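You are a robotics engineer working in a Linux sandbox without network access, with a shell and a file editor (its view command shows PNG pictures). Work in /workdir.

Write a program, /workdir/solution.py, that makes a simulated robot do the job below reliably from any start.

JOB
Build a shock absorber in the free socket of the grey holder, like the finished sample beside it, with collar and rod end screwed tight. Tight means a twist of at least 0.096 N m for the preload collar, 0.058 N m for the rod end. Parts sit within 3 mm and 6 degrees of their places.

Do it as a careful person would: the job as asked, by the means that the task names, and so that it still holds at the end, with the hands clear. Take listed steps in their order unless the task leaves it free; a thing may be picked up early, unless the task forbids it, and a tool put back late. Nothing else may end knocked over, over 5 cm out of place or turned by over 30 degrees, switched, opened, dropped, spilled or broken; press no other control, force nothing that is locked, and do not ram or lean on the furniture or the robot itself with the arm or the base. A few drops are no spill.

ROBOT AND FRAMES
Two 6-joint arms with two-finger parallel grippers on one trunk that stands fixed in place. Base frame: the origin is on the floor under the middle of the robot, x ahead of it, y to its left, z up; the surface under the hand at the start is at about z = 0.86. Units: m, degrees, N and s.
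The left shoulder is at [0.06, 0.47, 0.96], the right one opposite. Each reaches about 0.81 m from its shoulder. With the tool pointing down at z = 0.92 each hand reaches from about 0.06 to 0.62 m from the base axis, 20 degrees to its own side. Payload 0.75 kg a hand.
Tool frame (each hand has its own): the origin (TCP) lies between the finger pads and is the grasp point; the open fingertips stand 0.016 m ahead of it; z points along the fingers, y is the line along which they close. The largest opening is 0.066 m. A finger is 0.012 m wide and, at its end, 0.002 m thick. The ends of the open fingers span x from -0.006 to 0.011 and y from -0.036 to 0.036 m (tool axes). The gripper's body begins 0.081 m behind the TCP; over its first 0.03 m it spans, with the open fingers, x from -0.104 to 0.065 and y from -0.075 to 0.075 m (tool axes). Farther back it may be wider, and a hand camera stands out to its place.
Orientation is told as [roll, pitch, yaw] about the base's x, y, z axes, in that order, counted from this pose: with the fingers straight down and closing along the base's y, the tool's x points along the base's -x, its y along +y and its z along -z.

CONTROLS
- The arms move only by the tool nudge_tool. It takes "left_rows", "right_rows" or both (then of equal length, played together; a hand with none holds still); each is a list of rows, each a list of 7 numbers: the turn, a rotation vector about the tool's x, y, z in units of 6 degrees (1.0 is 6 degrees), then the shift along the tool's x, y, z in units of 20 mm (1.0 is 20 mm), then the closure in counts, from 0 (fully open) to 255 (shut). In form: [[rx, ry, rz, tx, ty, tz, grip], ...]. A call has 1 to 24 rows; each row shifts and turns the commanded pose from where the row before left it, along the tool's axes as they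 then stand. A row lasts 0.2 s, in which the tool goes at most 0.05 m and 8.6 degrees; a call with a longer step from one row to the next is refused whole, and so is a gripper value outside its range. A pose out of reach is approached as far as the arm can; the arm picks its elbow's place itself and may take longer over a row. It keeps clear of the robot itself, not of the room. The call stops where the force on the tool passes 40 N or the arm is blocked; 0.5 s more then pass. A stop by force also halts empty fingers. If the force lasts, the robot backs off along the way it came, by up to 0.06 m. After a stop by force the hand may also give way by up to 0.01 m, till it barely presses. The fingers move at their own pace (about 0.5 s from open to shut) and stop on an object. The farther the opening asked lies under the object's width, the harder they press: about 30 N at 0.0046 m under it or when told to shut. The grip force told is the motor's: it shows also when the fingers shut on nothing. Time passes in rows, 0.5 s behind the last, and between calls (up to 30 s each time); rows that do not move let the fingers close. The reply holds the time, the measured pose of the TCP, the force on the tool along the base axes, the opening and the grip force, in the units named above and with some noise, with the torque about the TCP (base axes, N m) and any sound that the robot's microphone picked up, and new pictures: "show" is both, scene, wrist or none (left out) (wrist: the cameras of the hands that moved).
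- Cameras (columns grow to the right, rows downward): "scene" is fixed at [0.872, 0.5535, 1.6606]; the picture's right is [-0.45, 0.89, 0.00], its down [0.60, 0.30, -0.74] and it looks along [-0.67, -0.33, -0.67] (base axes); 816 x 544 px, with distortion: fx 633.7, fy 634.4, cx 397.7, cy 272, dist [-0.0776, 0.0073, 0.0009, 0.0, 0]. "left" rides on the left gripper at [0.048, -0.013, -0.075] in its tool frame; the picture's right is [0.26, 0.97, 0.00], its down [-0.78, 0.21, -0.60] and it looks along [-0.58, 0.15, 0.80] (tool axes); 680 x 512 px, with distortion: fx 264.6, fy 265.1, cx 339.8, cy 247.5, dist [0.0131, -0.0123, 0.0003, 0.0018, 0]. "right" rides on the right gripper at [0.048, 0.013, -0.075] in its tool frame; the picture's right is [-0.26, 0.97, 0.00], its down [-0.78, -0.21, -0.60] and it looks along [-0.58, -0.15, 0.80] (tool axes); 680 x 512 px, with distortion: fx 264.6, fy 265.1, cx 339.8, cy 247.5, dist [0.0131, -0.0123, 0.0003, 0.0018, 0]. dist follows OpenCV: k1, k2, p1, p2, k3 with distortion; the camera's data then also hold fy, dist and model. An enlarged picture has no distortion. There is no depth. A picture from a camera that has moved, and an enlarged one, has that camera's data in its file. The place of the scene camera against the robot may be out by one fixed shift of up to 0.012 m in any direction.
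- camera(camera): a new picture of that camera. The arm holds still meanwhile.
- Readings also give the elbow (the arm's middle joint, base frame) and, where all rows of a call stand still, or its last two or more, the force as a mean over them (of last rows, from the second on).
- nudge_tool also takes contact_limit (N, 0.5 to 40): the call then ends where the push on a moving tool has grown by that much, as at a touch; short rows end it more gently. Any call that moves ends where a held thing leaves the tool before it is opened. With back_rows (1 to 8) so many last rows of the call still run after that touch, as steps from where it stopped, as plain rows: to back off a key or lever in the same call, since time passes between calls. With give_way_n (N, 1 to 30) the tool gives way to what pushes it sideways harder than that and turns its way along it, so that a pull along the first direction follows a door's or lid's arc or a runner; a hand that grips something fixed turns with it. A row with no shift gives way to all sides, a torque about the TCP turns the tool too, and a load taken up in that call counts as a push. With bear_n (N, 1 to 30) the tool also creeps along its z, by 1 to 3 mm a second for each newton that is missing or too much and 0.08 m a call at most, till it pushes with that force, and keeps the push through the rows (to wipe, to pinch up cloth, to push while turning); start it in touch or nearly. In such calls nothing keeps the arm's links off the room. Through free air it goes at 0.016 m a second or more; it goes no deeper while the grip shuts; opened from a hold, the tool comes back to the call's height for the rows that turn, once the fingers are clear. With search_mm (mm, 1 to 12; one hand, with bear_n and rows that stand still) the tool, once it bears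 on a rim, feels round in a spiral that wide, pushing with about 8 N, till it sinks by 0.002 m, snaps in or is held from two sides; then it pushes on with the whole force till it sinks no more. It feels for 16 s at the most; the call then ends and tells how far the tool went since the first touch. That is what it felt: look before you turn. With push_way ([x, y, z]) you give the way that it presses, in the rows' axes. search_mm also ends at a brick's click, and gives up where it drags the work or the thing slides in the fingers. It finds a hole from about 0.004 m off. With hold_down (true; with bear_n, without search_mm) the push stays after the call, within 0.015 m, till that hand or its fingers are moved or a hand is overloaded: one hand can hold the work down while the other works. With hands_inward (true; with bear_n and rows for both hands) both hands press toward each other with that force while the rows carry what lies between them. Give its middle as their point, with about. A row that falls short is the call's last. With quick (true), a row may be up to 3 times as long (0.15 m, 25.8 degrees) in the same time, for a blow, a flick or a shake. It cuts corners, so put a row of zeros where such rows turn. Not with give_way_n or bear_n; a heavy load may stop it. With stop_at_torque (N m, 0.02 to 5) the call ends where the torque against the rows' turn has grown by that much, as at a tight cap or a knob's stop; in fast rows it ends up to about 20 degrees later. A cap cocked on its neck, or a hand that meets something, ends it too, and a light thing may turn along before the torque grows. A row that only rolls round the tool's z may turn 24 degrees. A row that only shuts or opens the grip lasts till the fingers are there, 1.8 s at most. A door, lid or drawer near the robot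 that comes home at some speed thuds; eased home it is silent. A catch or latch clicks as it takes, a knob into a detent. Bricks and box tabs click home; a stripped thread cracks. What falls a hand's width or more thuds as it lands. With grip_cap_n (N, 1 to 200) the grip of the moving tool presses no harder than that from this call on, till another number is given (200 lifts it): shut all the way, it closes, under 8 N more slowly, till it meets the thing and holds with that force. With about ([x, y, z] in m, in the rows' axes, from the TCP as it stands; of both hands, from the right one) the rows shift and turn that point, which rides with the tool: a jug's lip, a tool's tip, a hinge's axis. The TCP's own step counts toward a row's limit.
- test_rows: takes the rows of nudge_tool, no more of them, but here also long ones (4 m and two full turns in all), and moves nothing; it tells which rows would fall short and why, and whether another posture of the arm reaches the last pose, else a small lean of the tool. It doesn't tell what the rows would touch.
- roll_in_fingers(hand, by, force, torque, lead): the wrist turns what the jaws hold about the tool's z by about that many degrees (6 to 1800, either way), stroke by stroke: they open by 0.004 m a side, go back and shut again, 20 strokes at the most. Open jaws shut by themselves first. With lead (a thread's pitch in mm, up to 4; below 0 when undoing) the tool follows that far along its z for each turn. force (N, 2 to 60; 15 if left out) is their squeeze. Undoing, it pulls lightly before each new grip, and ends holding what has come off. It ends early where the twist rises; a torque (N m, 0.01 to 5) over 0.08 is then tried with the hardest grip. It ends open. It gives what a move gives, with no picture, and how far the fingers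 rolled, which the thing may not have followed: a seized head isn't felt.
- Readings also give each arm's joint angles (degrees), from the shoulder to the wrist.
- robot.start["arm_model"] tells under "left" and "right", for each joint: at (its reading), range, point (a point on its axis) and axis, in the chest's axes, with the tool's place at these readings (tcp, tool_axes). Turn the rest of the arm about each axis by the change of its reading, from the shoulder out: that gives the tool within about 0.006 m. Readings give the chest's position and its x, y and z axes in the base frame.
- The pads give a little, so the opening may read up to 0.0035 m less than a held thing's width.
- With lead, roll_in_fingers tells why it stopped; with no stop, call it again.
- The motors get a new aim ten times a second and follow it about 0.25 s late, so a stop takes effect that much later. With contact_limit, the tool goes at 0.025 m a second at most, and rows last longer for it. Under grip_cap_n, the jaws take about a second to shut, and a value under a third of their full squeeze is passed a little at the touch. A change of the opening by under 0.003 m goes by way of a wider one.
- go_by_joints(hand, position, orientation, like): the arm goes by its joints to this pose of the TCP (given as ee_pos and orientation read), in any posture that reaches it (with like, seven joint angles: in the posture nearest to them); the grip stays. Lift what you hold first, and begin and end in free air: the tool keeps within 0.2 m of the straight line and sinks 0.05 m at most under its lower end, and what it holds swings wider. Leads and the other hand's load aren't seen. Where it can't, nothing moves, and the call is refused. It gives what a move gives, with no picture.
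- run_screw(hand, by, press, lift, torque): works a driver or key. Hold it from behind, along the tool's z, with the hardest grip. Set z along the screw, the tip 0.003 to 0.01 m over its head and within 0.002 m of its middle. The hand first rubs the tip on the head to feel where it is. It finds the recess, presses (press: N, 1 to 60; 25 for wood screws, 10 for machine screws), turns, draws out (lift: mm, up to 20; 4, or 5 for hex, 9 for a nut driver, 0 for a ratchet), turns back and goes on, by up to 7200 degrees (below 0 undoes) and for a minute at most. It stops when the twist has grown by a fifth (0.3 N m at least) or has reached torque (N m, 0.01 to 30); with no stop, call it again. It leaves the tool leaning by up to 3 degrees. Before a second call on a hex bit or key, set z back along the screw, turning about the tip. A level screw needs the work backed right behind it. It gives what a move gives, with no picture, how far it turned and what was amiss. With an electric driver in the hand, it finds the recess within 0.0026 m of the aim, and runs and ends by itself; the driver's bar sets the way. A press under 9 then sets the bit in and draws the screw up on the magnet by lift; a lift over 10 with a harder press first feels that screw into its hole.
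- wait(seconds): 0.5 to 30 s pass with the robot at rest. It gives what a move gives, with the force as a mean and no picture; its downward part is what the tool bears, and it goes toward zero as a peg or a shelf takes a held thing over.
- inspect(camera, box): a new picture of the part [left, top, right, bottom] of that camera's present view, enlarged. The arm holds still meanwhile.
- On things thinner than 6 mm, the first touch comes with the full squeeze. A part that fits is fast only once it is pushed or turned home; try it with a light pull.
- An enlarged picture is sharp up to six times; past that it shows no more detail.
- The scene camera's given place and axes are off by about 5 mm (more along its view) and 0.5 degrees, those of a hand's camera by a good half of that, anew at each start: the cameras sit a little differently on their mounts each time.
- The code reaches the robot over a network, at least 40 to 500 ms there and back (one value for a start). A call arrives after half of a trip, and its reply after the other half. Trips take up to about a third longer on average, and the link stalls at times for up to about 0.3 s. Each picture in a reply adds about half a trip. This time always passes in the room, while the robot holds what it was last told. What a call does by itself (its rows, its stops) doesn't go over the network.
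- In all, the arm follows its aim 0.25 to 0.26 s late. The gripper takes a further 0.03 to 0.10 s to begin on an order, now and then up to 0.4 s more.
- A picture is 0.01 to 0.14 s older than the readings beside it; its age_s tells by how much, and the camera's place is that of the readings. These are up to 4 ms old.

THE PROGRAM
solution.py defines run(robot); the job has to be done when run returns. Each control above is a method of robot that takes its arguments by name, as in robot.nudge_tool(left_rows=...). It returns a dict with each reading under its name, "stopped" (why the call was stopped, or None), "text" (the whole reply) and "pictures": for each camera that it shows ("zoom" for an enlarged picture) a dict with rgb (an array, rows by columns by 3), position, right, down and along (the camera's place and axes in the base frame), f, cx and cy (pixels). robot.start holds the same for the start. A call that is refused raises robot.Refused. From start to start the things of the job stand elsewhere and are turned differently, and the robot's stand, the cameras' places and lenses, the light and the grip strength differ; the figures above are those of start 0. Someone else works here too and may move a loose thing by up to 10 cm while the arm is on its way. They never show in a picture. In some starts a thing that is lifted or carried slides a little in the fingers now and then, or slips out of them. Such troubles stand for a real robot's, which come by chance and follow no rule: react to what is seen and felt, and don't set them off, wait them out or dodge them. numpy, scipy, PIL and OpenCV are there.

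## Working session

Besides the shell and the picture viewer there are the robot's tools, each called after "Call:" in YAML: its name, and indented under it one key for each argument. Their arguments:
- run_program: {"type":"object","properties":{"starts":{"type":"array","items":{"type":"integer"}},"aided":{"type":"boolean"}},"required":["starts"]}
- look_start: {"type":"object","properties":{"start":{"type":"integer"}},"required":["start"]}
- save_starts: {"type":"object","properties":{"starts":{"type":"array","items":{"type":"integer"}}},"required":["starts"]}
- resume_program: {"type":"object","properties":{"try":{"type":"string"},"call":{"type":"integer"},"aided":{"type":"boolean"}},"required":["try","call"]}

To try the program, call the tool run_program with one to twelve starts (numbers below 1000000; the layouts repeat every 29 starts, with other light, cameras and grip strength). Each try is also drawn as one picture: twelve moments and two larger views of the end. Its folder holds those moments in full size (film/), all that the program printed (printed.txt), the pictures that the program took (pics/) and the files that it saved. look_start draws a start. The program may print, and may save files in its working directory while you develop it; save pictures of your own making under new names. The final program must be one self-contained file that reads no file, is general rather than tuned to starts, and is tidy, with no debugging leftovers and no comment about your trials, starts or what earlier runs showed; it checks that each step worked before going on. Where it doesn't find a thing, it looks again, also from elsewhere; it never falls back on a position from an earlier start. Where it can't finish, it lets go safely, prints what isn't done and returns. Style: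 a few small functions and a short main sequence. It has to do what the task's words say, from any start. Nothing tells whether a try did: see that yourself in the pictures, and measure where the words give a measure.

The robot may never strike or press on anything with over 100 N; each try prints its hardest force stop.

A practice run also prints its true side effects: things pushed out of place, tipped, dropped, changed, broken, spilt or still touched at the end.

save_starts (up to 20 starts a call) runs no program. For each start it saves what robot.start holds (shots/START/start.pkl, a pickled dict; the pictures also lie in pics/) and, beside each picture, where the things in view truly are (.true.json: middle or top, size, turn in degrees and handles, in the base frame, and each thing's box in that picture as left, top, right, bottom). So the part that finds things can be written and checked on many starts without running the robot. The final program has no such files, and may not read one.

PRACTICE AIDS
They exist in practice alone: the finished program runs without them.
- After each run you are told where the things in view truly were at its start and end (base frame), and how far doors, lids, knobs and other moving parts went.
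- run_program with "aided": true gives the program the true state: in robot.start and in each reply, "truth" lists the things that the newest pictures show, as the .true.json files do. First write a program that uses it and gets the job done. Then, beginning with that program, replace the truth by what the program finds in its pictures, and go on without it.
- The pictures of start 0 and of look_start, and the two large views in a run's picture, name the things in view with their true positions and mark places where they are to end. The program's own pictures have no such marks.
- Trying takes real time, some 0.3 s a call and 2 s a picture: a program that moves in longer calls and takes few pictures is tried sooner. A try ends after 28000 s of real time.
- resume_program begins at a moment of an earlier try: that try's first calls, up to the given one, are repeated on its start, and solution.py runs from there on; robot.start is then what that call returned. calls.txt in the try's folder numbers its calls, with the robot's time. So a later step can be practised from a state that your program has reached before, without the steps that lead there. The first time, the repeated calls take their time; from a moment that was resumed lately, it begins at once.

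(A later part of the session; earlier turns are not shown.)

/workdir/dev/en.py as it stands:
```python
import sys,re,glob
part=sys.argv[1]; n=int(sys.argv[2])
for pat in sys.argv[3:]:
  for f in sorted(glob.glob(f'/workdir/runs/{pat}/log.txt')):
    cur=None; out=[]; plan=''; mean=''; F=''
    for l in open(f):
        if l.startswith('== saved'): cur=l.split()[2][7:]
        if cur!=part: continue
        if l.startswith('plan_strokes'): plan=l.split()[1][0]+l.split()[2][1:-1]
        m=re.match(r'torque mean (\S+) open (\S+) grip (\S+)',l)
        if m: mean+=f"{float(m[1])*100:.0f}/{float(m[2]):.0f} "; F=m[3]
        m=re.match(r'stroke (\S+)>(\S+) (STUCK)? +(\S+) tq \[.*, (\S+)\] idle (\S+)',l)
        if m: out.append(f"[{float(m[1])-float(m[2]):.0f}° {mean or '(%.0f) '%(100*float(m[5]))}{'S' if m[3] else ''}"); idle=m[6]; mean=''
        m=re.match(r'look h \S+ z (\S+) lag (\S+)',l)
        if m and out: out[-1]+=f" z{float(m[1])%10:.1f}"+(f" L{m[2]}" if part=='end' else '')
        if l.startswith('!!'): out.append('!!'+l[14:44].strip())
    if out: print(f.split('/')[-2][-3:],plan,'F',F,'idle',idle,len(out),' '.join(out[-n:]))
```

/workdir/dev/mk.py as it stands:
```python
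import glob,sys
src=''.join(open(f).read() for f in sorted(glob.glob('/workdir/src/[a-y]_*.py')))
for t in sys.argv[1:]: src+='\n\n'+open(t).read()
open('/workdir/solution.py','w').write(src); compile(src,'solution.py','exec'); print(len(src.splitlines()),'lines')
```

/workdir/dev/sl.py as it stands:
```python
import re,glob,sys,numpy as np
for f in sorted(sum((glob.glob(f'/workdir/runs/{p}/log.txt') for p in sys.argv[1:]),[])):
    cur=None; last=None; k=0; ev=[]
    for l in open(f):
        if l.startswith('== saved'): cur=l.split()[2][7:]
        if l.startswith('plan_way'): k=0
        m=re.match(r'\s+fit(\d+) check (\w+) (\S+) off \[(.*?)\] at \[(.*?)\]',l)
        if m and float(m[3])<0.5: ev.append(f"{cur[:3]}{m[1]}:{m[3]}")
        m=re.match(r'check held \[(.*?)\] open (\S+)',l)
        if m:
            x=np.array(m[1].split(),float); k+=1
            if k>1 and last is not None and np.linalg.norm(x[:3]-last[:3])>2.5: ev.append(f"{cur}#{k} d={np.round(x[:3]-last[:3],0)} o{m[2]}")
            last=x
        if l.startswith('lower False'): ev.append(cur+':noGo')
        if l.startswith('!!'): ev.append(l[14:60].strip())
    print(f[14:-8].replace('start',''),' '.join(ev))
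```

Call:
run_program:
  starts: [205,206,207,208,209,210,211,212,213,214,215,216]

```text
start 205: the program ran to its end; ended at 962 s after 669 calls; force stops 0; side effects: none; picture: runs/046_start205/film.png
truly, at the start (base frame, m): shock body middle [0.425, 0.158, 0.925], turned -90.0 degrees; bump stop middle [0.41, 0.092, 0.866], turned 112.0 degrees; shock spring middle [0.481, -0.128, 0.892], turned 171.0 degrees; spring cup middle [0.373, 0.239, 0.867], turned -94.0 degrees; preload collar middle [0.366, -0.058, 0.865], turned 80.0 degrees; rod end middle [0.504, -0.08, 0.873], turned 16.0 degrees; body clip middle [0.358, 0.604, 0.964], turned -43.0 degrees; body clip middle [0.355, 0.6, 0.947], turned -43.0 degrees; left rear wheel middle [0.345, 0.651, 0.91], turned to -0.0 degrees (shut 0.0, open 360.0); car power switch middle [0.459, 0.744, 0.897], slid to 0.0 (shut 0.0, open 0.006); car lead middle [0.5, 0.752, 0.937]; spur gear middle [0.461, 0.612, 0.925], turned to -0.0 degrees (shut 0.0, open 360.0); car lead middle [0.51, 0.753, 0.936]; car battery middle [0.483, 0.672, 0.902], turned -43.0 degrees; car plug middle [0.544, 0.764, 0.955], turned 98.0 degrees; model car middle [0.5, 0.713, 0.95], turned -43.0 degrees
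truly, at the end (base frame, m): shock body middle [0.475, 0.07, 0.927], turned -93.0 degrees; bump stop middle [0.475, 0.07, 0.952], turned 62.0 degrees; shock spring middle [0.475, 0.071, 0.935], turned -167.0 degrees; spring cup middle [0.475, 0.07, 0.971], turned -95.0 degrees; preload collar middle [0.475, 0.07, 0.898], turned 103.0 degrees; rod end middle [0.475, 0.07, 0.991], turned -142.0 degrees; body clip middle [0.358, 0.604, 0.964], turned -43.0 degrees; body clip middle [0.355, 0.6, 0.947], turned -43.0 degrees; right rear wheel middle [0.455, 0.55, 0.91], turned to -0.0 degrees (shut 0.0, open 360.0); left rear wheel middle [0.345, 0.651, 0.91], turned to -0.0 degrees (shut 0.0, open 360.0); spur gear middle [0.461, 0.612, 0.925], turned to -0.0 degrees (shut 0.0, open 360.0); run-in motor switch middle [0.54, 0.468, 0.935], slid to 0.0 (shut 0.0, open 0.008); speed dial middle [0.56, 0.449, 0.938], turned to 0.0 degrees (shut 0.0, open 180.0); run-in motor middle [0.527, 0.486, 0.897], turned -43.0 degrees; battery lead middle [0.544, 0.604, 0.918]; car battery middle [0.483, 0.672, 0.902], turned -43.0 degrees
truly, parts that move: left rear wheel turns from 0 (shut) to 360 (open) degrees: -0 at the start, -0 to -0 on the way, -0 at the end; car power switch slides from 0 (shut) to 6 (open) mm: 0 at the start, 0 to 0 on the way, 0 at the end; spur gear turns from 0 (shut) to 360 (open) degrees: -0 at the start, -0 to -0 on the way, -0 at the end; right rear wheel turns from 0 (shut) to 360 (open) degrees: -0 at the start, -0 to -0 on the way, -0 at the end; run-in motor switch slides from 0 (shut) to 8 (open) mm: 0 at the start, 0 to 0 on the way, 0 at the end; speed dial turns from 0 (shut) to 180 (open) degrees: 0 at the start, 0 to 0 on the way, 0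 at the end
The shock absorber is built.

start 206: the program ran to its end; ended at 1033 s after 743 calls; force stops 0; side effects: none; picture: runs/046_start206/film.png
truly, at the start (base frame, m): shock body middle [0.375, 0.058, 0.925], turned -90.0 degrees; bump stop middle [0.282, 0.091, 0.866], turned 32.0 degrees; shock spring middle [0.34, -0.283, 0.892], turned 33.0 degrees; spring cup middle [0.313, -0.042, 0.867], turned -136.0 degrees; preload collar middle [0.334, -0.148, 0.865], turned 13.0 degrees; rod end middle [0.343, -0.199, 0.873], turned -94.0 degrees; finished shock absorber middle [0.425, -0.102, 0.936], turned -90.0 degrees; oil bottle cap middle [0.518, -0.118, 0.954], turned -65.0 degrees; felt dauber middle [0.502, -0.303, 0.895], turned -90.0 degrees; oil bottle cap middle [0.535, -0.182, 0.954], turned -112.0 degrees; pinion gear middle [0.497, -0.061, 0.865], turned -40.0 degrees; pinion gear middle [0.513, -0.022, 0.865], turned -90.0 degrees; tin of tyre dressing middle [0.52, -0.35, 0.864], turned -90.0 degrees; shock oil bottle middle [0.518, -0.118, 0.909], turned -65.0 degrees; spare wheel middle [0.545, -0.415, 0.873], turned -90.0 degrees; shock stand middle [0.53, 0.11, 0.877], turned -90.0 degrees
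truly, at the end (base frame, m): shock body middle [0.425, -0.03, 0.927], turned -92.0 degrees; bump stop middle [0.425, -0.03, 0.952], turned 39.0 degrees; shock spring middle [0.425, -0.031, 0.935], turned -38.0 degrees; spring cup middle [0.425, -0.03, 0.971], turned -146.0 degrees; preload collar middle [0.425, -0.03, 0.898], turned 15.0 degrees; rod end middle [0.425, -0.03, 0.991], turned 124.0 degrees; body clip middle [0.363, 0.457, 0.958], turned -43.0 degrees; body clip middle [0.358, 0.455, 0.946], turned -43.0 degrees; right rear wheel middle [0.405, 0.449, 0.91], turned to -0.0 degrees (shut 0.0, open 360.0); spur gear middle [0.411, 0.512, 0.925], turned to -0.0 degrees (shut 0.0, open 360.0); motor spindle middle [0.42, 0.436, 0.91], turned to 0.1 degrees (shut 0.0, open 360.0); speed dial middle [0.51, 0.349, 0.938], turned to 0.0 degrees (shut 0.0, open 180.0); run-in motor middle [0.477, 0.386, 0.897], turned -43.0 degrees; battery connector middle [0.546, 0.503, 0.924], turned -74.0 degrees; felt dauber middle [0.502, -0.303, 0.895], turned -90.0 degrees; model car middle [0.45, 0.613, 0.95], turned -43.0 degrees
truly, parts that move: right rear wheel turns from 0 (shut) to 360 (open) degrees: -0 at the start, -0 to -0 on the way, -0 at the end; spur gear turns from 0 (shut) to 360 (open) degrees: -0 at the start, -0 to -0 on the way, -0 at the end; motor spindle turns from 0 (shut) to 360 (open) degrees: 0.1 at the start, 0.1 to 0.1 on the way, 0.1 at the end; speed dial turns from 0 (shut) to 180 (open) degrees: 0 at the start, 0 to 0 on the way, 0 at the end; run-in motor switch slides from 0 (shut) to 8 (open) mm: 0 at the start, 0 to 0 on the way, 0 at the end
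The shock absorber is built.

start 207: the program ran to its end; ended at 1016 s after 749 calls; force stops 0; side effects: none; picture: runs/046_start207/film.png
truly, at the start (base frame, m): shock body middle [0.425, 0.108, 0.925], turned -90.0 degrees; bump stop middle [0.362, 0.131, 0.866], turned 22.0 degrees; shock spring middle [0.391, -0.009, 0.892], turned -102.0 degrees; spring cup middle [0.424, -0.233, 0.867], turned -93.0 degrees; preload collar middle [0.433, -0.126, 0.865], turned 115.0 degrees; rod end middle [0.466, -0.248, 0.873], turned -176.0 degrees; finished shock absorber middle [0.475, -0.052, 0.936], turned -90.0 degrees; oil bottle cap middle [0.568, -0.068, 0.954], turned -65.0 degrees; oil bottle cap middle [0.585, -0.132, 0.954], turned -112.0 degrees; felt dauber middle [0.552, -0.253, 0.895], turned -90.0 degrees; shock oil bottle middle [0.568, -0.068, 0.909], turned -65.0 degrees; shock oil bottle middle [0.585, -0.132, 0.909], turned -112.0 degrees; pinion gear middle [0.547, -0.011, 0.865], turned -40.0 degrees; tin of tyre dressing middle [0.57, -0.3, 0.864], turned -90.0 degrees; pinion gear middle [0.563, 0.028, 0.865], turned -90.0 degrees; block of solder cups middle [0.618, -0.192, 0.872], turned -76.0 degrees
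truly, at the end (base frame, m): shock body middle [0.475, 0.02, 0.927], turned -92.0 degrees; bump stop middle [0.475, 0.02, 0.952], turned 41.0 degrees; shock spring middle [0.475, 0.021, 0.935], turned -95.0 degrees; spring cup middle [0.475, 0.02, 0.971], turned -78.0 degrees; preload collar middle [0.475, 0.02, 0.898], turned 99.0 degrees; rod end middle [0.475, 0.02, 0.991], turned 29.0 degrees; body clip middle [0.355, 0.55, 0.947], turned -43.0 degrees; left rear wheel middle [0.345, 0.601, 0.91], turned to -0.0 degrees (shut 0.0, open 360.0); right rear wheel middle [0.455, 0.499, 0.91], turned to -0.0 degrees (shut 0.0, open 360.0); spur gear middle [0.461, 0.562, 0.925], turned to -0.0 degrees (shut 0.0, open 360.0); run-in motor switch middle [0.54, 0.418, 0.935], slid to 0.0 (shut 0.0, open 0.008); speed dial middle [0.56, 0.399, 0.938], turned to 0.0 degrees (shut 0.0, open 180.0); run-in motor middle [0.527, 0.436, 0.897], turned -43.0 degrees; car battery middle [0.483, 0.622, 0.902], turned -43.0 degrees; battery lead middle [0.544, 0.554, 0.918]; battery lead middle [0.553, 0.565, 0.916]
truly, parts that move: left rear wheel turns from 0 (shut) to 360 (open) degrees: -0 at the start, -0 to -0 on the way, -0 at the end; right rear wheel turns from 0 (shut) to 360 (open) degrees: -0 at the start, -0 to -0 on the way, -0 at the end; spur gear turns from 0 (shut) to 360 (open) degrees: -0 at the start, -0 to -0 on the way, -0 at the end; run-in motor switch slides from 0 (shut) to 8 (open) mm: 0 at the start, 0 to 0 on the way, 0 at the end; speed dial turns from 0 (shut) to 180 (open) degrees: 0 at the start, 0 to 0 on the way, 0 at the end
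trouble: the preload collar is not where it was seen
The shock absorber is built.

start 208: the program ran to its end; ended at 944 s after 651 calls; force stops 0; side effects: none; picture: runs/046_start208/film.png
truly, at the start (base frame, m): shock body middle [0.375, 0.108, 0.925], turned -90.0 degrees; bump stop middle [0.424, 0.252, 0.866], turned 79.0 degrees; shock spring middle [0.441, 0.108, 0.892], turned 96.0 degrees; spring cup middle [0.298, 0.171, 0.867], turned 9.0 degrees; preload collar middle [0.329, 0.0, 0.865], turned 16.0 degrees; rod end middle [0.46, -0.177, 0.873], turned -145.0 degrees; finished shock absorber middle [0.425, -0.052, 0.936], turned -90.0 degrees; oil bottle cap middle [0.518, -0.068, 0.954], turned -65.0 degrees; oil bottle cap middle [0.535, -0.132, 0.954], turned -112.0 degrees; shock stand middle [0.53, 0.16, 0.877], turned -90.0 degrees; shock oil bottle middle [0.518, -0.068, 0.909], turned -65.0 degrees; shock absorber middle [0.518, 0.263, 0.867], turned 0.0 degrees; shock oil bottle middle [0.535, -0.132, 0.909], turned -112.0 degrees; pinion gear middle [0.513, 0.028, 0.865], turned -90.0 degrees; pinion gear middle [0.497, -0.011, 0.865], turned -40.0 degrees; shock absorber middle [0.557, 0.263, 0.867], turned 12.0 degrees
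truly, at the end (base frame, m): shock body middle [0.425, 0.02, 0.927], turned -93.0 degrees; bump stop middle [0.425, 0.02, 0.952], turned 41.0 degrees; shock spring middle [0.425, 0.02, 0.935], turned 83.0 degrees; spring cup middle [0.425, 0.02, 0.971], turned 25.0 degrees; preload collar middle [0.425, 0.02, 0.898], turned 37.0 degrees; rod end middle [0.425, 0.02, 0.991], turned 40.0 degrees; body clip middle [0.308, 0.554, 0.964], turned -43.0 degrees; body clip middle [0.363, 0.507, 0.958], turned -43.0 degrees; body clip middle [0.358, 0.505, 0.946], turned -43.0 degrees; body clip middle [0.305, 0.55, 0.947], turned -43.0 degrees; right rear wheel middle [0.405, 0.499, 0.91], turned to -0.0 degrees (shut 0.0, open 360.0); motor spindle middle [0.42, 0.486, 0.91], turned to 0.1 degrees (shut 0.0, open 360.0); left rear wheel middle [0.295, 0.601, 0.91], turned to -0.0 degrees (shut 0.0, open 360.0); spur gear middle [0.411, 0.562, 0.925], turned to -0.0 degrees (shut 0.0, open 360.0); run-in motor switch middle [0.49, 0.418, 0.935], slid to 0.0 (shut 0.0, open 0.008); run-in motor middle [0.477, 0.436, 0.897], turned -43.0 degrees
truly, parts that move: right rear wheel turns from 0 (shut) to 360 (open) degrees: -0 at the start, -0 to -0 on the way, -0 at the end; motor spindle turns from 0 (shut) to 360 (open) degrees: 0.1 at the start, 0.1 to 0.1 on the way, 0.1 at the end; left rear wheel turns from 0 (shut) to 360 (open) degrees: -0 at the start, -0 to -0 on the way, -0 at the end; spur gear turns from 0 (shut) to 360 (open) degrees: -0 at the start, -0 to -0 on the way, -0 at the end; run-in motor switch slides from 0 (shut) to 8 (open) mm: 0 at the start, 0 to 0 on the way, 0 at the end; speed dial turns from 0 (shut) to 180 (open) degrees: 0 at the start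, 0 to 0 on the way, 0 at the end
The shock absorber is built.

start 209: the program ran to its end; ended at 1067 s after 697 calls; force stops 0; side effects: none; picture: runs/046_start209/film.png
truly, at the start (base frame, m): shock body middle [0.375, 0.108, 0.925], turned -90.0 degrees; bump stop middle [0.383, -0.179, 0.866], turned 176.0 degrees; shock spring middle [0.45, 0.116, 0.892], turned -90.0 degrees; spring cup middle [0.25, 0.172, 0.867], turned -119.0 degrees; preload collar middle [0.322, -0.025, 0.865], turned -17.0 degrees; rod end middle [0.376, -0.12, 0.873], turned -174.0 degrees; finished shock absorber middle [0.425, -0.052, 0.936], turned -90.0 degrees; oil bottle cap middle [0.518, -0.068, 0.954], turned -65.0 degrees; oil bottle cap middle [0.535, -0.132, 0.954], turned -112.0 degrees; shock oil bottle middle [0.518, -0.068, 0.909], turned -65.0 degrees; pinion gear middle [0.497, -0.011, 0.865], turned -40.0 degrees; shock oil bottle middle [0.535, -0.132, 0.909], turned -112.0 degrees; pinion gear middle [0.513, 0.028, 0.865], turned -90.0 degrees; pinion gear middle [0.536, -0.022, 0.865], turned 10.0 degrees; felt dauber middle [0.502, -0.253, 0.895], turned -90.0 degrees; speed dial middle [0.51, 0.399, 0.938], turned to 0.0 degrees (shut 0.0, open 180.0)
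truly, at the end (base frame, m): shock body middle [0.425, 0.02, 0.927], turned -91.0 degrees; bump stop middle [0.425, 0.02, 0.952], turned 165.0 degrees; shock spring middle [0.425, 0.019, 0.935], turned -99.0 degrees; spring cup middle [0.425, 0.02, 0.971], turned -109.0 degrees; preload collar middle [0.425, 0.02, 0.898], turned -18.0 degrees; rod end middle [0.425, 0.02, 0.991], turned 21.0 degrees; body clip middle [0.308, 0.554, 0.964], turned -43.0 degrees; body clip middle [0.363, 0.507, 0.958], turned -43.0 degrees; body clip middle [0.358, 0.505, 0.946], turned -43.0 degrees; body clip middle [0.305, 0.55, 0.947], turned -43.0 degrees; right rear wheel middle [0.405, 0.499, 0.91], turned to -0.0 degrees (shut 0.0, open 360.0); left rear wheel middle [0.295, 0.601, 0.91], turned to -0.0 degrees (shut 0.0, open 360.0); run-in motor switch middle [0.49, 0.418, 0.935], slid to 0.0 (shut 0.0, open 0.008); speed dial middle [0.51, 0.399, 0.938], turned to 0.0 degrees (shut 0.0, open 180.0); run-in motor middle [0.477, 0.436, 0.897], turned -43.0 degrees; battery lead middle [0.494, 0.554, 0.918]
truly, parts that move: speed dial turns from 0 (shut) to 180 (open) degrees: 0 at the start, 0 to 0 on the way, 0 at the end; right rear wheel turns from 0 (shut) to 360 (open) degrees: -0 at the start, -0 to -0 on the way, -0 at the end; left rear wheel turns from 0 (shut) to 360 (open) degrees: -0 at the start, -0 to -0 on the way, -0 at the end; run-in motor switch slides from 0 (shut) to 8 (open) mm: 0 at the start, 0 to 0 on the way, 0 at the end; motor spindle turns from 0 (shut) to 360 (open) degrees: 0.1 at the start, 0.1 to 0.1 on the way, 0.1 at the end
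The shock absorber is built.

start 210: the program ran to its end; ended at 925 s after 642 calls; force stops 0; side effects: none; picture: runs/046_start210/film.png
truly, at the start (base frame, m): shock body middle [0.375, 0.108, 0.925], turned -90.0 degrees; bump stop middle [0.351, 0.17, 0.866], turned 179.0 degrees; shock spring middle [0.303, -0.035, 0.892], turned -10.0 degrees; spring cup middle [0.463, 0.091, 0.867], turned 179.0 degrees; preload collar middle [0.294, -0.119, 0.865], turned -35.0 degrees; rod end middle [0.356, -0.058, 0.873], turned 137.0 degrees; finished shock absorber middle [0.425, -0.052, 0.936], turned -90.0 degrees; oil bottle cap middle [0.518, -0.068, 0.954], turned -65.0 degrees; oil bottle cap middle [0.535, -0.132, 0.954], turned -112.0 degrees; shock oil bottle middle [0.518, -0.068, 0.909], turned -65.0 degrees; shock oil bottle middle [0.535, -0.132, 0.909], turned -112.0 degrees; pinion gear middle [0.497, -0.011, 0.865], turned -40.0 degrees; felt dauber middle [0.502, -0.253, 0.895], turned -90.0 degrees; shock stand middle [0.53, 0.16, 0.877], turned -90.0 degrees; pinion gear middle [0.513, 0.028, 0.865], turned -90.0 degrees; pinion gear middle [0.536, -0.022, 0.865], turned 10.0 degrees
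truly, at the end (base frame, m): shock body middle [0.425, 0.02, 0.927], turned -92.0 degrees; bump stop middle [0.425, 0.02, 0.952], turned 156.0 degrees; shock spring middle [0.424, 0.02, 0.935], turned 1.0 degrees; spring cup middle [0.425, 0.02, 0.971], turned 174.0 degrees; preload collar middle [0.425, 0.02, 0.898], turned -76.0 degrees; rod end middle [0.425, 0.02, 0.991], turned -10.0 degrees; body clip middle [0.308, 0.554, 0.964], turned -43.0 degrees; body clip middle [0.363, 0.507, 0.958], turned -43.0 degrees; body clip middle [0.358, 0.505, 0.946], turned -43.0 degrees; body clip middle [0.305, 0.55, 0.947], turned -43.0 degrees; right rear wheel middle [0.405, 0.499, 0.91], turned to -0.0 degrees (shut 0.0, open 360.0); left rear wheel middle [0.295, 0.601, 0.91], turned to -0.0 degrees (shut 0.0, open 360.0); run-in motor middle [0.477, 0.436, 0.897], turned -43.0 degrees; car battery middle [0.433, 0.622, 0.902], turned -43.0 degrees; battery connector middle [0.546, 0.553, 0.924], turned -74.0 degrees; felt dauber middle [0.502, -0.253, 0.895], turned -90.0 degrees
truly, parts that move: right rear wheel turns from 0 (shut) to 360 (open) degrees: -0 at the start, -0 to -0 on the way, -0 at the end; left rear wheel turns from 0 (shut) to 360 (open) degrees: -0 at the start, -0 to -0 on the way, -0 at the end; run-in motor switch slides from 0 (shut) to 8 (open) mm: 0 at the start, 0 to 0 on the way, 0 at the end; speed dial turns from 0 (shut) to 180 (open) degrees: 0 at the start, 0 to 0 on the way, 0 at the end
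The shock absorber is built.

start 211: the program ran to its end; ended at 1041 s after 757 calls; force stops 0; side effects: none; picture: runs/046_start211/film.png
truly, at the start (base frame, m): shock body middle [0.375, 0.108, 0.925], turned -90.0 degrees; bump stop middle [0.328, -0.062, 0.866], turned 51.0 degrees; shock spring middle [0.365, 0.178, 0.892], turned 76.0 degrees; spring cup middle [0.451, 0.131, 0.867], turned 34.0 degrees; preload collar middle [0.261, -0.003, 0.865], turned 89.0 degrees; rod end middle [0.364, -0.156, 0.873], turned -132.0 degrees; finished shock absorber middle [0.425, -0.052, 0.936], turned -90.0 degrees; speed dial middle [0.51, 0.399, 0.938], turned to 0.0 degrees (shut 0.0, open 180.0); run-in motor switch middle [0.49, 0.418, 0.935], slid to 0.0 (shut 0.0, open 0.008); shock absorber middle [0.518, 0.263, 0.867], turned 0.0 degrees; body clip middle [0.362, 0.507, 0.958], turned -43.0 degrees; body clip middle [0.358, 0.505, 0.946], turned -43.0 degrees; run-in motor middle [0.477, 0.436, 0.897], turned -43.0 degrees; oil bottle cap middle [0.518, -0.068, 0.954], turned -65.0 degrees; motor spindle middle [0.42, 0.486, 0.91], turned to 0.1 degrees (shut 0.0, open 360.0); shock absorber middle [0.557, 0.263, 0.867], turned 12.0 degrees
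truly, at the end (base frame, m): shock body middle [0.425, 0.02, 0.927], turned -92.0 degrees; bump stop middle [0.425, 0.02, 0.952], turned 71.0 degrees; shock spring middle [0.425, 0.019, 0.935], turned 74.0 degrees; spring cup middle [0.425, 0.02, 0.971], turned -13.0 degrees; preload collar middle [0.425, 0.02, 0.898], turned 92.0 degrees; rod end middle [0.425, 0.02, 0.991], turned 14.0 degrees; body clip middle [0.308, 0.554, 0.964], turned -43.0 degrees; body clip middle [0.362, 0.507, 0.958], turned -43.0 degrees; body clip middle [0.358, 0.505, 0.946], turned -43.0 degrees; body clip middle [0.305, 0.55, 0.947], turned -43.0 degrees; right rear wheel middle [0.405, 0.5, 0.91], turned to -0.0 degrees (shut 0.0, open 360.0); motor spindle middle [0.42, 0.486, 0.91], turned to 0.1 degrees (shut 0.0, open 360.0); left rear wheel middle [0.295, 0.601, 0.91], turned to -0.0 degrees (shut 0.0, open 360.0); spur gear middle [0.411, 0.562, 0.925], turned to -0.0 degrees (shut 0.0, open 360.0); run-in motor switch middle [0.49, 0.418, 0.935], slid to 0.0 (shut 0.0, open 0.008); speed dial middle [0.51, 0.399, 0.938], turned to 0.0 degrees (shut 0.0, open 180.0)
truly, parts that move: speed dial turns from 0 (shut) to 180 (open) degrees: 0 at the start, 0 to 0 on the way, 0 at the end; run-in motor switch slides from 0 (shut) to 8 (open) mm: 0 at the start, 0 to 0 on the way, 0 at the end; motor spindle turns from 0 (shut) to 360 (open) degrees: 0.1 at the start, 0.1 to 0.1 on the way, 0.1 at the end; right rear wheel turns from 0 (shut) to 360 (open) degrees: -0 at the start, -0 to -0 on the way, -0 at the end; left rear wheel turns from 0 (shut) to 360 (open) degrees: -0 at the start, -0 to -0 on the way, -0 at the end; spur gear turns from 0 (shut) to 360 (open) degrees: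 -0 at the start, -0 to -0 on the way, -0 at the end
The shock absorber is built.

start 212: the program ran to its end; ended at 935 s after 702 calls; force stops 0; side effects: none; picture: runs/046_start212/film.png
truly, at the start (base frame, m): shock body middle [0.375, 0.058, 0.925], turned -90.0 degrees; bump stop middle [0.349, -0.055, 0.866], turned -53.0 degrees; shock spring middle [0.453, 0.073, 0.892], turned 53.0 degrees; spring cup middle [0.404, 0.146, 0.867], turned 174.0 degrees; preload collar middle [0.308, -0.008, 0.865], turned -47.0 degrees; rod end middle [0.399, -0.165, 0.873], turned 160.0 degrees; finished shock absorber middle [0.425, -0.102, 0.936], turned -90.0 degrees; oil bottle cap middle [0.518, -0.118, 0.954], turned -65.0 degrees; shock absorber middle [0.518, 0.213, 0.867], turned 0.0 degrees; speed dial middle [0.51, 0.349, 0.938], turned to 0.0 degrees (shut 0.0, open 180.0); run-in motor switch middle [0.49, 0.368, 0.935], slid to 0.0 (shut 0.0, open 0.008); shock stand middle [0.53, 0.11, 0.877], turned -90.0 degrees; body clip middle [0.363, 0.457, 0.958], turned -43.0 degrees; body clip middle [0.358, 0.455, 0.946], turned -43.0 degrees; oil bottle cap middle [0.535, -0.182, 0.954], turned -112.0 degrees; shock absorber middle [0.557, 0.213, 0.867], turned 12.0 degrees
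truly, at the end (base frame, m): shock body middle [0.425, -0.03, 0.927], turned -92.0 degrees; bump stop middle [0.425, -0.03, 0.952], turned -78.0 degrees; shock spring middle [0.424, -0.03, 0.935], turned 35.0 degrees; spring cup middle [0.425, -0.03, 0.971], turned 153.0 degrees; preload collar middle [0.425, -0.03, 0.898], turned -50.0 degrees; rod end middle [0.425, -0.03, 0.991], turned -109.0 degrees; body clip middle [0.308, 0.504, 0.964], turned -43.0 degrees; body clip middle [0.305, 0.5, 0.947], turned -43.0 degrees; body clip middle [0.363, 0.457, 0.958], turned -43.0 degrees; body clip middle [0.358, 0.455, 0.946], turned -43.0 degrees; left rear wheel middle [0.295, 0.551, 0.91], turned to -0.0 degrees (shut 0.0, open 360.0); right rear wheel middle [0.405, 0.449, 0.91], turned to -0.0 degrees (shut 0.0, open 360.0); spur gear middle [0.411, 0.512, 0.925], turned to -0.0 degrees (shut 0.0, open 360.0); motor spindle middle [0.42, 0.436, 0.91], turned to 0.1 degrees (shut 0.0, open 360.0); run-in motor switch middle [0.49, 0.368, 0.935], slid to 0.0 (shut 0.0, open 0.008); speed dial middle [0.51, 0.349, 0.938], turned to 0.0 degrees (shut 0.0, open 180.0)
truly, parts that move: speed dial turns from 0 (shut) to 180 (open) degrees: 0 at the start, 0 to 0 on the way, 0 at the end; run-in motor switch slides from 0 (shut) to 8 (open) mm: 0 at the start, 0 to 0 on the way, 0 at the end; left rear wheel turns from 0 (shut) to 360 (open) degrees: -0 at the start, -0 to -0 on the way, -0 at the end; right rear wheel turns from 0 (shut) to 360 (open) degrees: -0 at the start, -0 to -0 on the way, -0 at the end; spur gear turns from 0 (shut) to 360 (open) degrees: -0 at the start, -0 to -0 on the way, -0 at the end; motor spindle turns from 0 (shut) to 360 (open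) degrees: 0.1 at the start, 0.1 to 0.1 on the way, 0.1 at the end
The shock absorber is built.

start 213: the program ran to its end; ended at 1132 s after 730 calls; force stops 0; side effects: none; picture: runs/046_start213/film.png
truly, at the start (base frame, m): shock body middle [0.425, 0.008, 0.925], turned -90.0 degrees; bump stop middle [0.398, -0.043, 0.866], turned 148.0 degrees; shock spring middle [0.484, -0.325, 0.892], turned -117.0 degrees; spring cup middle [0.366, 0.104, 0.867], turned 155.0 degrees; preload collar middle [0.382, -0.105, 0.865], turned 26.0 degrees; rod end middle [0.474, -0.252, 0.873], turned 45.0 degrees; body clip middle [0.358, 0.454, 0.964], turned -43.0 degrees; body clip middle [0.412, 0.407, 0.958], turned -43.0 degrees; body clip middle [0.355, 0.45, 0.947], turned -43.0 degrees; body clip middle [0.408, 0.405, 0.946], turned -43.0 degrees; spur gear middle [0.461, 0.462, 0.925], turned to -0.0 degrees (shut 0.0, open 360.0); left rear wheel middle [0.345, 0.501, 0.91], turned to -0.0 degrees (shut 0.0, open 360.0); right rear wheel middle [0.455, 0.4, 0.91], turned to -0.0 degrees (shut 0.0, open 360.0); car battery middle [0.483, 0.522, 0.902], turned -43.0 degrees; car lead middle [0.5, 0.602, 0.937]; battery lead middle [0.544, 0.454, 0.918]
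truly, at the end (base frame, m): shock body middle [0.475, -0.08, 0.927], turned -91.0 degrees; bump stop middle [0.475, -0.08, 0.952], turned 102.0 degrees; shock spring middle [0.476, -0.08, 0.935], turned -157.0 degrees; spring cup middle [0.475, -0.08, 0.971], turned 93.0 degrees; preload collar middle [0.475, -0.08, 0.898], turned -46.0 degrees; rod end middle [0.475, -0.08, 0.991], turned -161.0 degrees; body clip middle [0.358, 0.454, 0.964], turned -43.0 degrees; body clip middle [0.355, 0.45, 0.947], turned -43.0 degrees; body clip middle [0.412, 0.407, 0.958], turned -43.0 degrees; body clip middle [0.408, 0.405, 0.946], turned -43.0 degrees; left rear wheel middle [0.345, 0.501, 0.91], turned to -0.0 degrees (shut 0.0, open 360.0); spur gear middle [0.461, 0.462, 0.925], turned to -0.0 degrees (shut 0.0, open 360.0); right rear wheel middle [0.455, 0.4, 0.91], turned to -0.0 degrees (shut 0.0, open 360.0); car battery middle [0.483, 0.522, 0.902], turned -43.0 degrees; car power switch middle [0.459, 0.594, 0.897], slid to 0.0 (shut 0.0, open 0.006); run-in motor switch middle [0.54, 0.318, 0.935], slid to 0.0 (shut 0.0, open 0.008)
truly, parts that move: spur gear turns from 0 (shut) to 360 (open) degrees: -0 at the start, -0 to -0 on the way, -0 at the end; left rear wheel turns from 0 (shut) to 360 (open) degrees: -0 at the start, -0 to -0 on the way, -0 at the end; right rear wheel turns from 0 (shut) to 360 (open) degrees: -0 at the start, -0 to -0 on the way, -0 at the end; car power switch slides from 0 (shut) to 6 (open) mm: 0 at the start, 0 to 0 on the way, 0 at the end; run-in motor switch slides from 0 (shut) to 8 (open) mm: 0 at the start, 0 to 0 on the way, 0 at the end; motor spindle turns from 0 (shut) to 360 (open) degrees: 0.1 at the start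, 0.1 to 0.1 on the way, 0.1 at the end; speed dial turns from 0 (shut) to 180 (open) degrees: 0 at the start, 0 to 0 on the way, 0 at the end
trouble: the shock body slips in the fingers
The shock absorber is built.

start 214: the program ran to its end; ended at 1069 s after 773 calls; force stops 0; side effects: none; picture: runs/046_start214/film.png
truly, at the start (base frame, m): shock body middle [0.425, 0.058, 0.925], turned -90.0 degrees; bump stop middle [0.388, 0.005, 0.866], turned 59.0 degrees; shock spring middle [0.405, -0.062, 0.892], turned -91.0 degrees; spring cup middle [0.488, 0.093, 0.867], turned -112.0 degrees; preload collar middle [0.304, -0.134, 0.865], turned -9.0 degrees; rod end middle [0.364, -0.031, 0.873], turned 175.0 degrees; finished shock absorber middle [0.475, -0.102, 0.936], turned -90.0 degrees; oil bottle cap middle [0.585, -0.182, 0.954], turned -112.0 degrees; oil bottle cap middle [0.568, -0.118, 0.954], turned -65.0 degrees; felt dauber middle [0.552, -0.303, 0.895], turned -90.0 degrees; shock oil bottle middle [0.585, -0.182, 0.909], turned -112.0 degrees; shock oil bottle middle [0.568, -0.118, 0.909], turned -65.0 degrees; tin of tyre dressing middle [0.57, -0.35, 0.864], turned -90.0 degrees; pinion gear middle [0.547, -0.061, 0.865], turned -40.0 degrees; block of solder cups middle [0.618, -0.242, 0.872], turned -76.0 degrees; pinion gear middle [0.586, -0.072, 0.865], turned 10.0 degrees
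truly, at the end (base frame, m): shock body middle [0.475, -0.03, 0.927], turned -88.0 degrees; bump stop middle [0.475, -0.03, 0.952], turned 69.0 degrees; shock spring middle [0.475, -0.03, 0.935], turned -90.0 degrees; spring cup middle [0.475, -0.03, 0.971], turned -83.0 degrees; preload collar middle [0.475, -0.03, 0.898], turned 17.0 degrees; rod end middle [0.475, -0.03, 0.991], turned 12.0 degrees; body clip middle [0.358, 0.504, 0.964], turned -43.0 degrees; body clip middle [0.355, 0.5, 0.947], turned -43.0 degrees; body clip middle [0.408, 0.455, 0.946], turned -43.0 degrees; left rear wheel middle [0.345, 0.551, 0.91], turned to -0.0 degrees (shut 0.0, open 360.0); right rear wheel middle [0.455, 0.45, 0.91], turned to -0.0 degrees (shut 0.0, open 360.0); motor spindle middle [0.47, 0.436, 0.91], turned to 0.1 degrees (shut 0.0, open 360.0); run-in motor switch middle [0.54, 0.368, 0.935], slid to 0.0 (shut 0.0, open 0.008); car battery middle [0.483, 0.572, 0.902], turned -43.0 degrees; run-in motor middle [0.527, 0.386, 0.897], turned -43.0 degrees; battery lead middle [0.544, 0.504, 0.918]
truly, parts that move: left rear wheel turns from 0 (shut) to 360 (open) degrees: -0 at the start, -0 to -0 on the way, -0 at the end; right rear wheel turns from 0 (shut) to 360 (open) degrees: -0 at the start, -0 to -0 on the way, -0 at the end; motor spindle turns from 0 (shut) to 360 (open) degrees: 0.1 at the start, 0.1 to 0.1 on the way, 0.1 at the end; run-in motor switch slides from 0 (shut) to 8 (open) mm: 0 at the start, 0 to 0 on the way, 0 at the end; speed dial turns from 0 (shut) to 180 (open) degrees: 0 at the start, 0 to 0 on the way, 0 at the end
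trouble: the bump stop is not where it was seen
The shock absorber is built.

start 215: the program ran to its end; ended at 961 s after 622 calls; force stops 0; side effects: none; picture: runs/046_start215/film.png
truly, at the start (base frame, m): shock body middle [0.375, 0.158, 0.925], turned -90.0 degrees; bump stop middle [0.331, -0.129, 0.866], turned 18.0 degrees; shock spring middle [0.291, 0.166, 0.892], turned 146.0 degrees; spring cup middle [0.342, 0.277, 0.867], turned -74.0 degrees; preload collar middle [0.447, -0.088, 0.865], turned -52.0 degrees; rod end middle [0.312, -0.022, 0.873], turned 105.0 degrees; finished shock absorber middle [0.425, -0.002, 0.936], turned -90.0 degrees; oil bottle cap middle [0.518, -0.018, 0.954], turned -65.0 degrees; oil bottle cap middle [0.535, -0.082, 0.954], turned -112.0 degrees; shock oil bottle middle [0.518, -0.018, 0.909], turned -65.0 degrees; shock oil bottle middle [0.535, -0.082, 0.909], turned -112.0 degrees; shock stand middle [0.53, 0.21, 0.877], turned -90.0 degrees; pinion gear middle [0.497, 0.039, 0.865], turned -40.0 degrees; pinion gear middle [0.513, 0.078, 0.865], turned -90.0 degrees; shock absorber middle [0.518, 0.313, 0.867], turned 0.0 degrees; felt dauber middle [0.502, -0.203, 0.895], turned -90.0 degrees
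truly, at the end (base frame, m): shock body middle [0.425, 0.07, 0.927], turned -93.0 degrees; bump stop middle [0.425, 0.07, 0.952], turned 29.0 degrees; shock spring middle [0.425, 0.071, 0.935], turned 147.0 degrees; spring cup middle [0.425, 0.07, 0.971], turned -73.0 degrees; preload collar middle [0.425, 0.07, 0.898], turned -55.0 degrees; rod end middle [0.425, 0.07, 0.991], turned -57.0 degrees; body clip middle [0.362, 0.557, 0.958], turned -43.0 degrees; body clip middle [0.358, 0.555, 0.946], turned -43.0 degrees; body clip middle [0.305, 0.6, 0.947], turned -43.0 degrees; right rear wheel middle [0.405, 0.55, 0.91], turned to -0.0 degrees (shut 0.0, open 360.0); run-in motor switch middle [0.49, 0.468, 0.935], slid to 0.0 (shut 0.0, open 0.008); left rear wheel middle [0.295, 0.651, 0.91], turned to -0.0 degrees (shut 0.0, open 360.0); spur gear middle [0.411, 0.612, 0.925], turned to -0.0 degrees (shut 0.0, open 360.0); speed dial middle [0.51, 0.449, 0.938], turned to 0.0 degrees (shut 0.0, open 180.0); run-in motor middle [0.477, 0.486, 0.897], turned -43.0 degrees; battery lead middle [0.494, 0.604, 0.918]
truly, parts that move: right rear wheel turns from 0 (shut) to 360 (open) degrees: -0 at the start, -0 to -0 on the way, -0 at the end; run-in motor switch slides from 0 (shut) to 8 (open) mm: 0 at the start, 0 to 0 on the way, 0 at the end; speed dial turns from 0 (shut) to 180 (open) degrees: 0 at the start, 0 to 0 on the way, 0 at the end; spur gear turns from 0 (shut) to 360 (open) degrees: -0 at the start, -0 to -0 on the way, -0 at the end; left rear wheel turns from 0 (shut) to 360 (open) degrees: -0 at the start, -0 to -0 on the way, -0 at the end
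The shock absorber is built.

start 216: the program ran to its end; ended at 1045 s after 697 calls; force stops 0; side effects: none; picture: runs/046_start216/film.png
truly, at the start (base frame, m): shock body middle [0.425, 0.008, 0.925], turned -90.0 degrees; bump stop middle [0.389, -0.046, 0.866], turned -94.0 degrees; shock spring middle [0.352, 0.016, 0.892], turned 119.0 degrees; spring cup middle [0.339, -0.123, 0.867], turned 48.0 degrees; preload collar middle [0.311, -0.18, 0.865], turned -154.0 degrees; rod end middle [0.441, -0.219, 0.873], turned 26.0 degrees; finished shock absorber middle [0.475, -0.152, 0.936], turned -90.0 degrees; oil bottle cap middle [0.568, -0.168, 0.954], turned -65.0 degrees; oil bottle cap middle [0.585, -0.232, 0.954], turned -112.0 degrees; shock oil bottle middle [0.568, -0.168, 0.909], turned -65.0 degrees; shock stand middle [0.58, 0.06, 0.877], turned -90.0 degrees; shock oil bottle middle [0.585, -0.232, 0.909], turned -112.0 degrees; shock absorber middle [0.568, 0.163, 0.867], turned 0.0 degrees; pinion gear middle [0.563, -0.072, 0.865], turned -90.0 degrees; pinion gear middle [0.547, -0.111, 0.865], turned -40.0 degrees; felt dauber middle [0.552, -0.353, 0.895], turned -90.0 degrees
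truly, at the end (base frame, m): shock body middle [0.475, -0.08, 0.927], turned -93.0 degrees; bump stop middle [0.475, -0.08, 0.952], turned -145.0 degrees; shock spring middle [0.474, -0.08, 0.935], turned 46.0 degrees; spring cup middle [0.475, -0.08, 0.971], turned 33.0 degrees; preload collar middle [0.475, -0.08, 0.898], turned 151.0 degrees; rod end middle [0.475, -0.08, 0.991], turned -79.0 degrees; body clip middle [0.358, 0.454, 0.964], turned -43.0 degrees; body clip middle [0.355, 0.45, 0.947], turned -43.0 degrees; left rear wheel middle [0.345, 0.501, 0.91], turned to -0.0 degrees (shut 0.0, open 360.0); right rear wheel middle [0.455, 0.399, 0.91], turned to -0.0 degrees (shut 0.0, open 360.0); car battery middle [0.483, 0.522, 0.902], turned -43.0 degrees; battery lead middle [0.544, 0.454, 0.918]; battery lead middle [0.553, 0.465, 0.916]; run-in motor middle [0.527, 0.336, 0.897], turned -43.0 degrees; model car middle [0.5, 0.563, 0.95], turned -43.0 degrees; felt dauber middle [0.552, -0.353, 0.895], turned -90.0 degrees
truly, parts that move: left rear wheel turns from 0 (shut) to 360 (open) degrees: -0 at the start, -0 to -0 on the way, -0 at the end; right rear wheel turns from 0 (shut) to 360 (open) degrees: -0 at the start, -0 to -0 on the way, -0 at the end; run-in motor switch slides from 0 (shut) to 8 (open) mm: 0 at the start, 0 to 0 on the way, 0 at the end; speed dial turns from 0 (shut) to 180 (open) degrees: 0 at the start, 0 to 0 on the way, 0 at the end; spur gear turns from 0 (shut) to 360 (open) degrees: -0 at the start, -0 to -0 on the way, -0 at the end; motor spindle turns from 0 (shut) to 360 (open) degrees: 0.1 at the start, 0.1 to 0.1 on the way, 0.1 at the end
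trouble: the spring cup is not where it was seen
The shock absorber is built.
```

```bash
cd /workdir; grep -h ">>" runs/046_*/log.txt | sed 's/>> [0-9]*//' | cut -c1-200 | sort | uniq -c | sort -rn | head; python3 dev/en.py end 6 '046_*' | cut -c1-300; echo; python3 dev/en.py collar 4 '046_*' | cut -c1-260; echo; python3 dev/sl.py '046_*' | cut -c1-220
```

```text
205 l35 F 29.4 idle -0.03 29 [90° (-4)  z9.3 L1 [91° (2)  [60° -0/6 8/6 S z9.4 L3 [33° 1/6  z9.4 L1 [33° 12/12 S z8.7 L7 [33° 14/12 S z8.7 L12
206 r35 F 27.2 idle -0.03 40 [33° 4/6  z9.0 L2 [30° 6/6  z8.8 L4 [33° 6/12  z8.5 L5 [33° 9/12 S z8.9 L33 [33° 10/13 S z8.6 L11 [33° 11/13 S z8.6 L23
207 l35 F 33.1 idle -0.04 33 [33° (2)  z9.0 L3 [33° 4/6  z9.1 L11 [33° 7/6  z9.1 L2 [33° 11/12 S z8.8 L9 [33° 15/12 S z8.3 L7 [33° 13/13 S z8.5 L18
208 r35 F 30.8 idle -0.01 28 [90° (-7)  [90° (-2)  z8.6 L-0 [90° 1/6 4/6  [90° 4/12 4/12 12/12 S z8.4 L5 [33° 19/6 S z9.0 L4 [33° 18/6 S z8.6 L5
209 r35 F 33.7 idle -0.01 32 [33° 7/13  z8.6 L14 [33° 7/12  z8.5 L3 [33° 8/12  z8.5 L3 [33° 14/6 S z9.3 L4 [33° 18/6 S z9.0 L3 [33° 21/6 S z8.5 L7
210 r35 F 19.4 idle -0.01 27 [90° (-0)  [90° (4)  [90° (2)  z8.7 L3 [62° 9/6 S z8.9 L3 [33° 12/6 S z8.8 L4 [33° 5/13  z8.5 L19
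211 r35 F 33.1 idle -0.03 45 [33° (4)  z8.2 L4 [33° 2/12  z8.4 L3 [33° 5/12  z8.3 L5 [33° 16/6 S z8.9 L3 [33° 23/6 S z9.0 L3 [33° 23/7 S z8.8 L7
212 r35 F 32.8 idle -0.01 38 [33° -1/6  z9.0 L2 [33° 9/6 S z8.9 L2 [33° 8/12  z8.4 L4 [33° 7/12  z8.5 L4 [33° 17/12 S z8.5 L6 [33° 18/6 S z9.0 L5
213 r35 F 33.1 idle -0.02 32 [33° 6/12  z8.2 L4 [33° 5/12  z8.1 L4 [33° 23/12 S z8.2 L13 [33° 11/6  z8.9 L4 [33° 16/6 S z8.9 L4 [33° 23/8 S z8.6 L13
214 r35 F 23.1 idle -0.01 35 [33° (2)  z8.4 L2 [33° 6/12  z8.2 L4 [33° 3/6  z9.0 L3 [33° 10/6 S z8.7 L4 [33° 11/7 S z8.8 L7 [33° (-4)  z8.7 L39
215 l35 F 32.8 idle -0.03 30 [90° 6/6  z9.1 L6 [33° 6/12  z8.6 L2 [33° 1/12  z8.5 L1 [33° 10/12 S z8.8 L6 [33° 12/6 S z9.1 L7 [33° 13/6 S z9.2 L3
216 r35 F 24.9 idle -0.03 30 [61° 6/6  z8.8 L0 [31° 10/6 S z9.0 L2 [33° 6/12  z8.0 L5 [33° 7/12  z7.8 L6 [33° 10/12 S z8.9 L35 [33° 18/13 S z8.6 L15

205 l35 F 29.3 idle -0.02 17 [105° 24/28 S z4.3 [35° 17/28 S z4.2 [105° (12)  [35° 15/28 S z4.4
206 l35 F 27.1 idle -0.02 17 [105° 10/29 11/28  z4.4 [35° 18/29 S z4.1 [70° 11/29 18/29 S z4.3 [35° 14/29 S z4.3
207 l30 F 32.8 idle -0.02 19 [95° (-1)  z4.7 [63° 9/28 27/28 S z4.5 [32° 16/28 S z4.3 [32° 19/28 S z4.4
208 l30 F 30.5 idle -0.00 18 [95° (0)  z4.5 [32° 17/29 S z4.3 [32° 20/28 S z4.4 [32° 15/29 S z4.4
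209 l30 F 33.3 idle -0.03 18 [95° (-6)  z4.4 [63° 9/29 32/29 S z4.2 [32° 18/27 S z4.3 [32° 23/28 S z4.4
210 l35 F 20.1 idle -0.05 17 [105° 9/29  z4.5 [70° 7/29 12/29 S z4.3 [70° 10/29 17/29 S z4.5 [70° 9/29 18/29 S z4.4
211 l35 F 32.8 idle -0.03 16 [105° (-5)  [105° 22/28 S z4.4 [35° 37/28 S z4.3 [35° 20/28 S z4.3
212 l30 F 32.7 idle -0.03 18 [95° (-3)  z4.6 [32° 26/29 S z4.5 [32° 29/28 S z4.3 [32° 27/28 S z4.3
213 l50 F 32.2 idle -0.06 20 [80° (-12)  [80° 14/28 S z4.5 [27° 17/28 S z4.4 [27° 16/28 S z4.4
214 l35 F 22.7 idle -0.02 25 [65° (-2)  [65° 19/29 S z4.4 [33° 15/29 S z4.4 [33° 15/29 S z4.4
215 l35 F 29.8 idle -0.03 16 [105° (4)  [105° 27/28 S z4.4 [35° 16/27 S z4.3 [35° 22/28 S z4.3
216 l50 F 24.8 idle -0.07 20 [85° 23/29 S z4.3 [85° 6/29 11/29 S z4.3 [85° 6/29 6/29  z4.3 [28° 8/29 S z4.4

046_205 spr109:0.43
046_206 
046_207 find : the preload collar is not where it was
046_208 
046_209 
046_210 
046_211 
046_212 
046_213 bod051:0.47 pick : the shock body slips in the fingers spr114:0.49 spr115:0.48
046_214 find : the bump stop is not where it was seen
046_215 
046_216 find : the spring cup is not where it was seen
```

```bash
cd /workdir; python3 dev/mk.py; cp solution.py dev/final_047.py; grep -n "open(\|pickle\|print(\|truth\|import " solution.py; echo; grep -n "#" solution.py | grep -v "^[0-9]*:# ----" | cut -c1-150; echo; tail -62 solution.py; md5sum solution.py
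```

```text
1274 lines
6:from collections import namedtuple
7:from functools import lru_cache
8:from itertools import cycle, islice, product
10:import cv2
11:import numpy as np
12:from numpy.linalg import inv, norm
13:from scipy.optimize import least_squares
14:from scipy.spatial import ConvexHull
15:from scipy.spatial.transform import Rotation
1198:        print(f"The {part.name} turns no farther, but the fingers slip on it before they feel its full torque.")
1257:            print(f"The {arm.hand} hand could not be parked: {trouble}.")
1271:        print("The shock absorber is built.")
1273:        print(f"Not done: {', '.join(p.name for p in PARTS if p.name not in bench.done)}; {trouble}.")

57:# A shape is a list of convex pieces. Each row of `edges` is a point on an edge, the edge's direction
58:# and the normals of the two faces that meet there; `planes` bound the volume that hides other edges.
147:TINTS = np.array([[0.1, 0.1, 0.1], [1, -1, 0], [0, 1, -1]])  # log RGB to brightness, redness and yellowness
314:# Heights count from a part's own origin: `foot` is its lowest point, `hold` where the fingertips go, and
315:# `band` where it has its `tint` against the bench. `yaws` are the turns at which it looks different.
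316:# `meet`, `rest` and `seat` are the origin's heights over the bench where it first meets the build, where
317:# it comes to rest by its weight, and where it ends. `torque` (N m) is what it is screwed to.
334:# How a part may have fallen: tilted so far, and spun so far about its own axis.
342:    if tilt < LYING:  # caught by its block
363:SAG = np.array([0, 2.05, 1.5, 5, 3, 0])  # how far a joint gives under the hand, per metre of lever
364:STICK = np.array([0.12, 0.65, 0.1, 0, 0, 0])  # how far friction lets a joint trail its command
366:CORNER, FRONT_CORNER = np.array([(9.5, 0, 15.8), (-1.3, 0, 15.8)])  # of the fingertips, tool frame
503:        self.send([goal @ up(0, 1), goal])  # the roll makes the arm heed a small step
532:        return moment @ self.reading[:3, 2] / self.reading[2, 2]  # the last joint has the least friction
690:# Fingertips, heading and lean of the left hand, which the right one mirrors: lookouts in the base frame
691:# with their height over the bench, close views in the work frame.
696:# Posts to keep clear of: the holder, the build, and the back of the bench with its tools and bottles.
865:LEAST_ROOM = -10  # the posts are wider than the things that they stand for
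881:    if target is None:  # taken from behind its top, a fallen part stands up as the hand leans forward
942:        if found.score < least - 0.08 * (part.height > 30 and not self.form.tilt):  # tall parts stand before clutter
1046:        for beyond in (0, 0, 1, -1):  # the camera is least sure of the distance
1099:        self.axes = {self.heading: np.eye(4)}  # the build as seen from each heading, since the arm's error varies
1149:        for stage in np.linspace(start, end, int((start - end) / 36) + 2)[1:]:  # a tight part rolls the fingers off
1226:    looks = 0  # how often the part is yet to be sought on the build rather than on the bench
1243:            if part.shape is not STOP and part.shape is not SPRING:  # these sit too loosely to show the axis

        try:
            arm.move(top(), 6)
            arm.set_grip(0, 10, 7)
            bench.axis = np.eye(4)
            arm.move(top(), 2)
        finally:
            let_go(arm, part)


# ---------------------------------------------------------------- the job

def mount(bench, part):
    """Puts one part in its place for good, with a fresh look and a new try after any trouble."""
    looks = 0  # how often the part is yet to be sought on the build rather than on the bench
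    bench.tried = []
    for attempt in range(10):
        try:
            bench.empty_hands()
            if bench.leans():
                straighten(bench, part)
                looks += 1
            if looks < 1 and bench.locate(part):
                arm, looks = bring(bench, part), 2
            else:
                arm, looks = bench.arms[attempt % 2], looks - 1
                bench.look_close(arm, *CLOSE_VIEWS[attempt % len(CLOSE_VIEWS)])
                bench.sight(arm, [])
            where, looks = bench.seated(arm, part, part.rest), 2
            if part.torque:
                screw_tight(bench, part, where)
            if part.shape is not STOP and part.shape is not SPRING:  # these sit too loosely to show the axis
                bench.build = bench.build + moved(part.shape, up(part.seat))
            return bench.done.append(part.name)
        except (Trouble, bench.robot.Refused) as trouble:
            reason, bench.mishap = trouble, bench.mishap or bool(bench.tried)
    raise reason


def withdraw(bench):
    for arm in bench.arms:
        try:
            bench.empty_hands()
            bench.park(arm)
        except (Trouble, bench.robot.Refused) as trouble:
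            print(f"The {arm.hand} hand could not be parked: {trouble}.")


def run(robot):
    bench = Bench(robot)
    try:
        withdraw(bench)
        for arm in bench.arms:
            bench.find_mount(arm)
        bench.find_holder()
        for arm in bench.arms[::-1]:
            bench.calibrate(arm)
        for part in PARTS:
            mount(bench, part)
        print("The shock absorber is built.")
    except (Trouble, robot.Refused) as trouble:
        print(f"Not done: {', '.join(p.name for p in PARTS if p.name not in bench.done)}; {trouble}.")
    withdraw(bench)
17560b6cd889f41a091074cf2ff5c17b  solution.py
```

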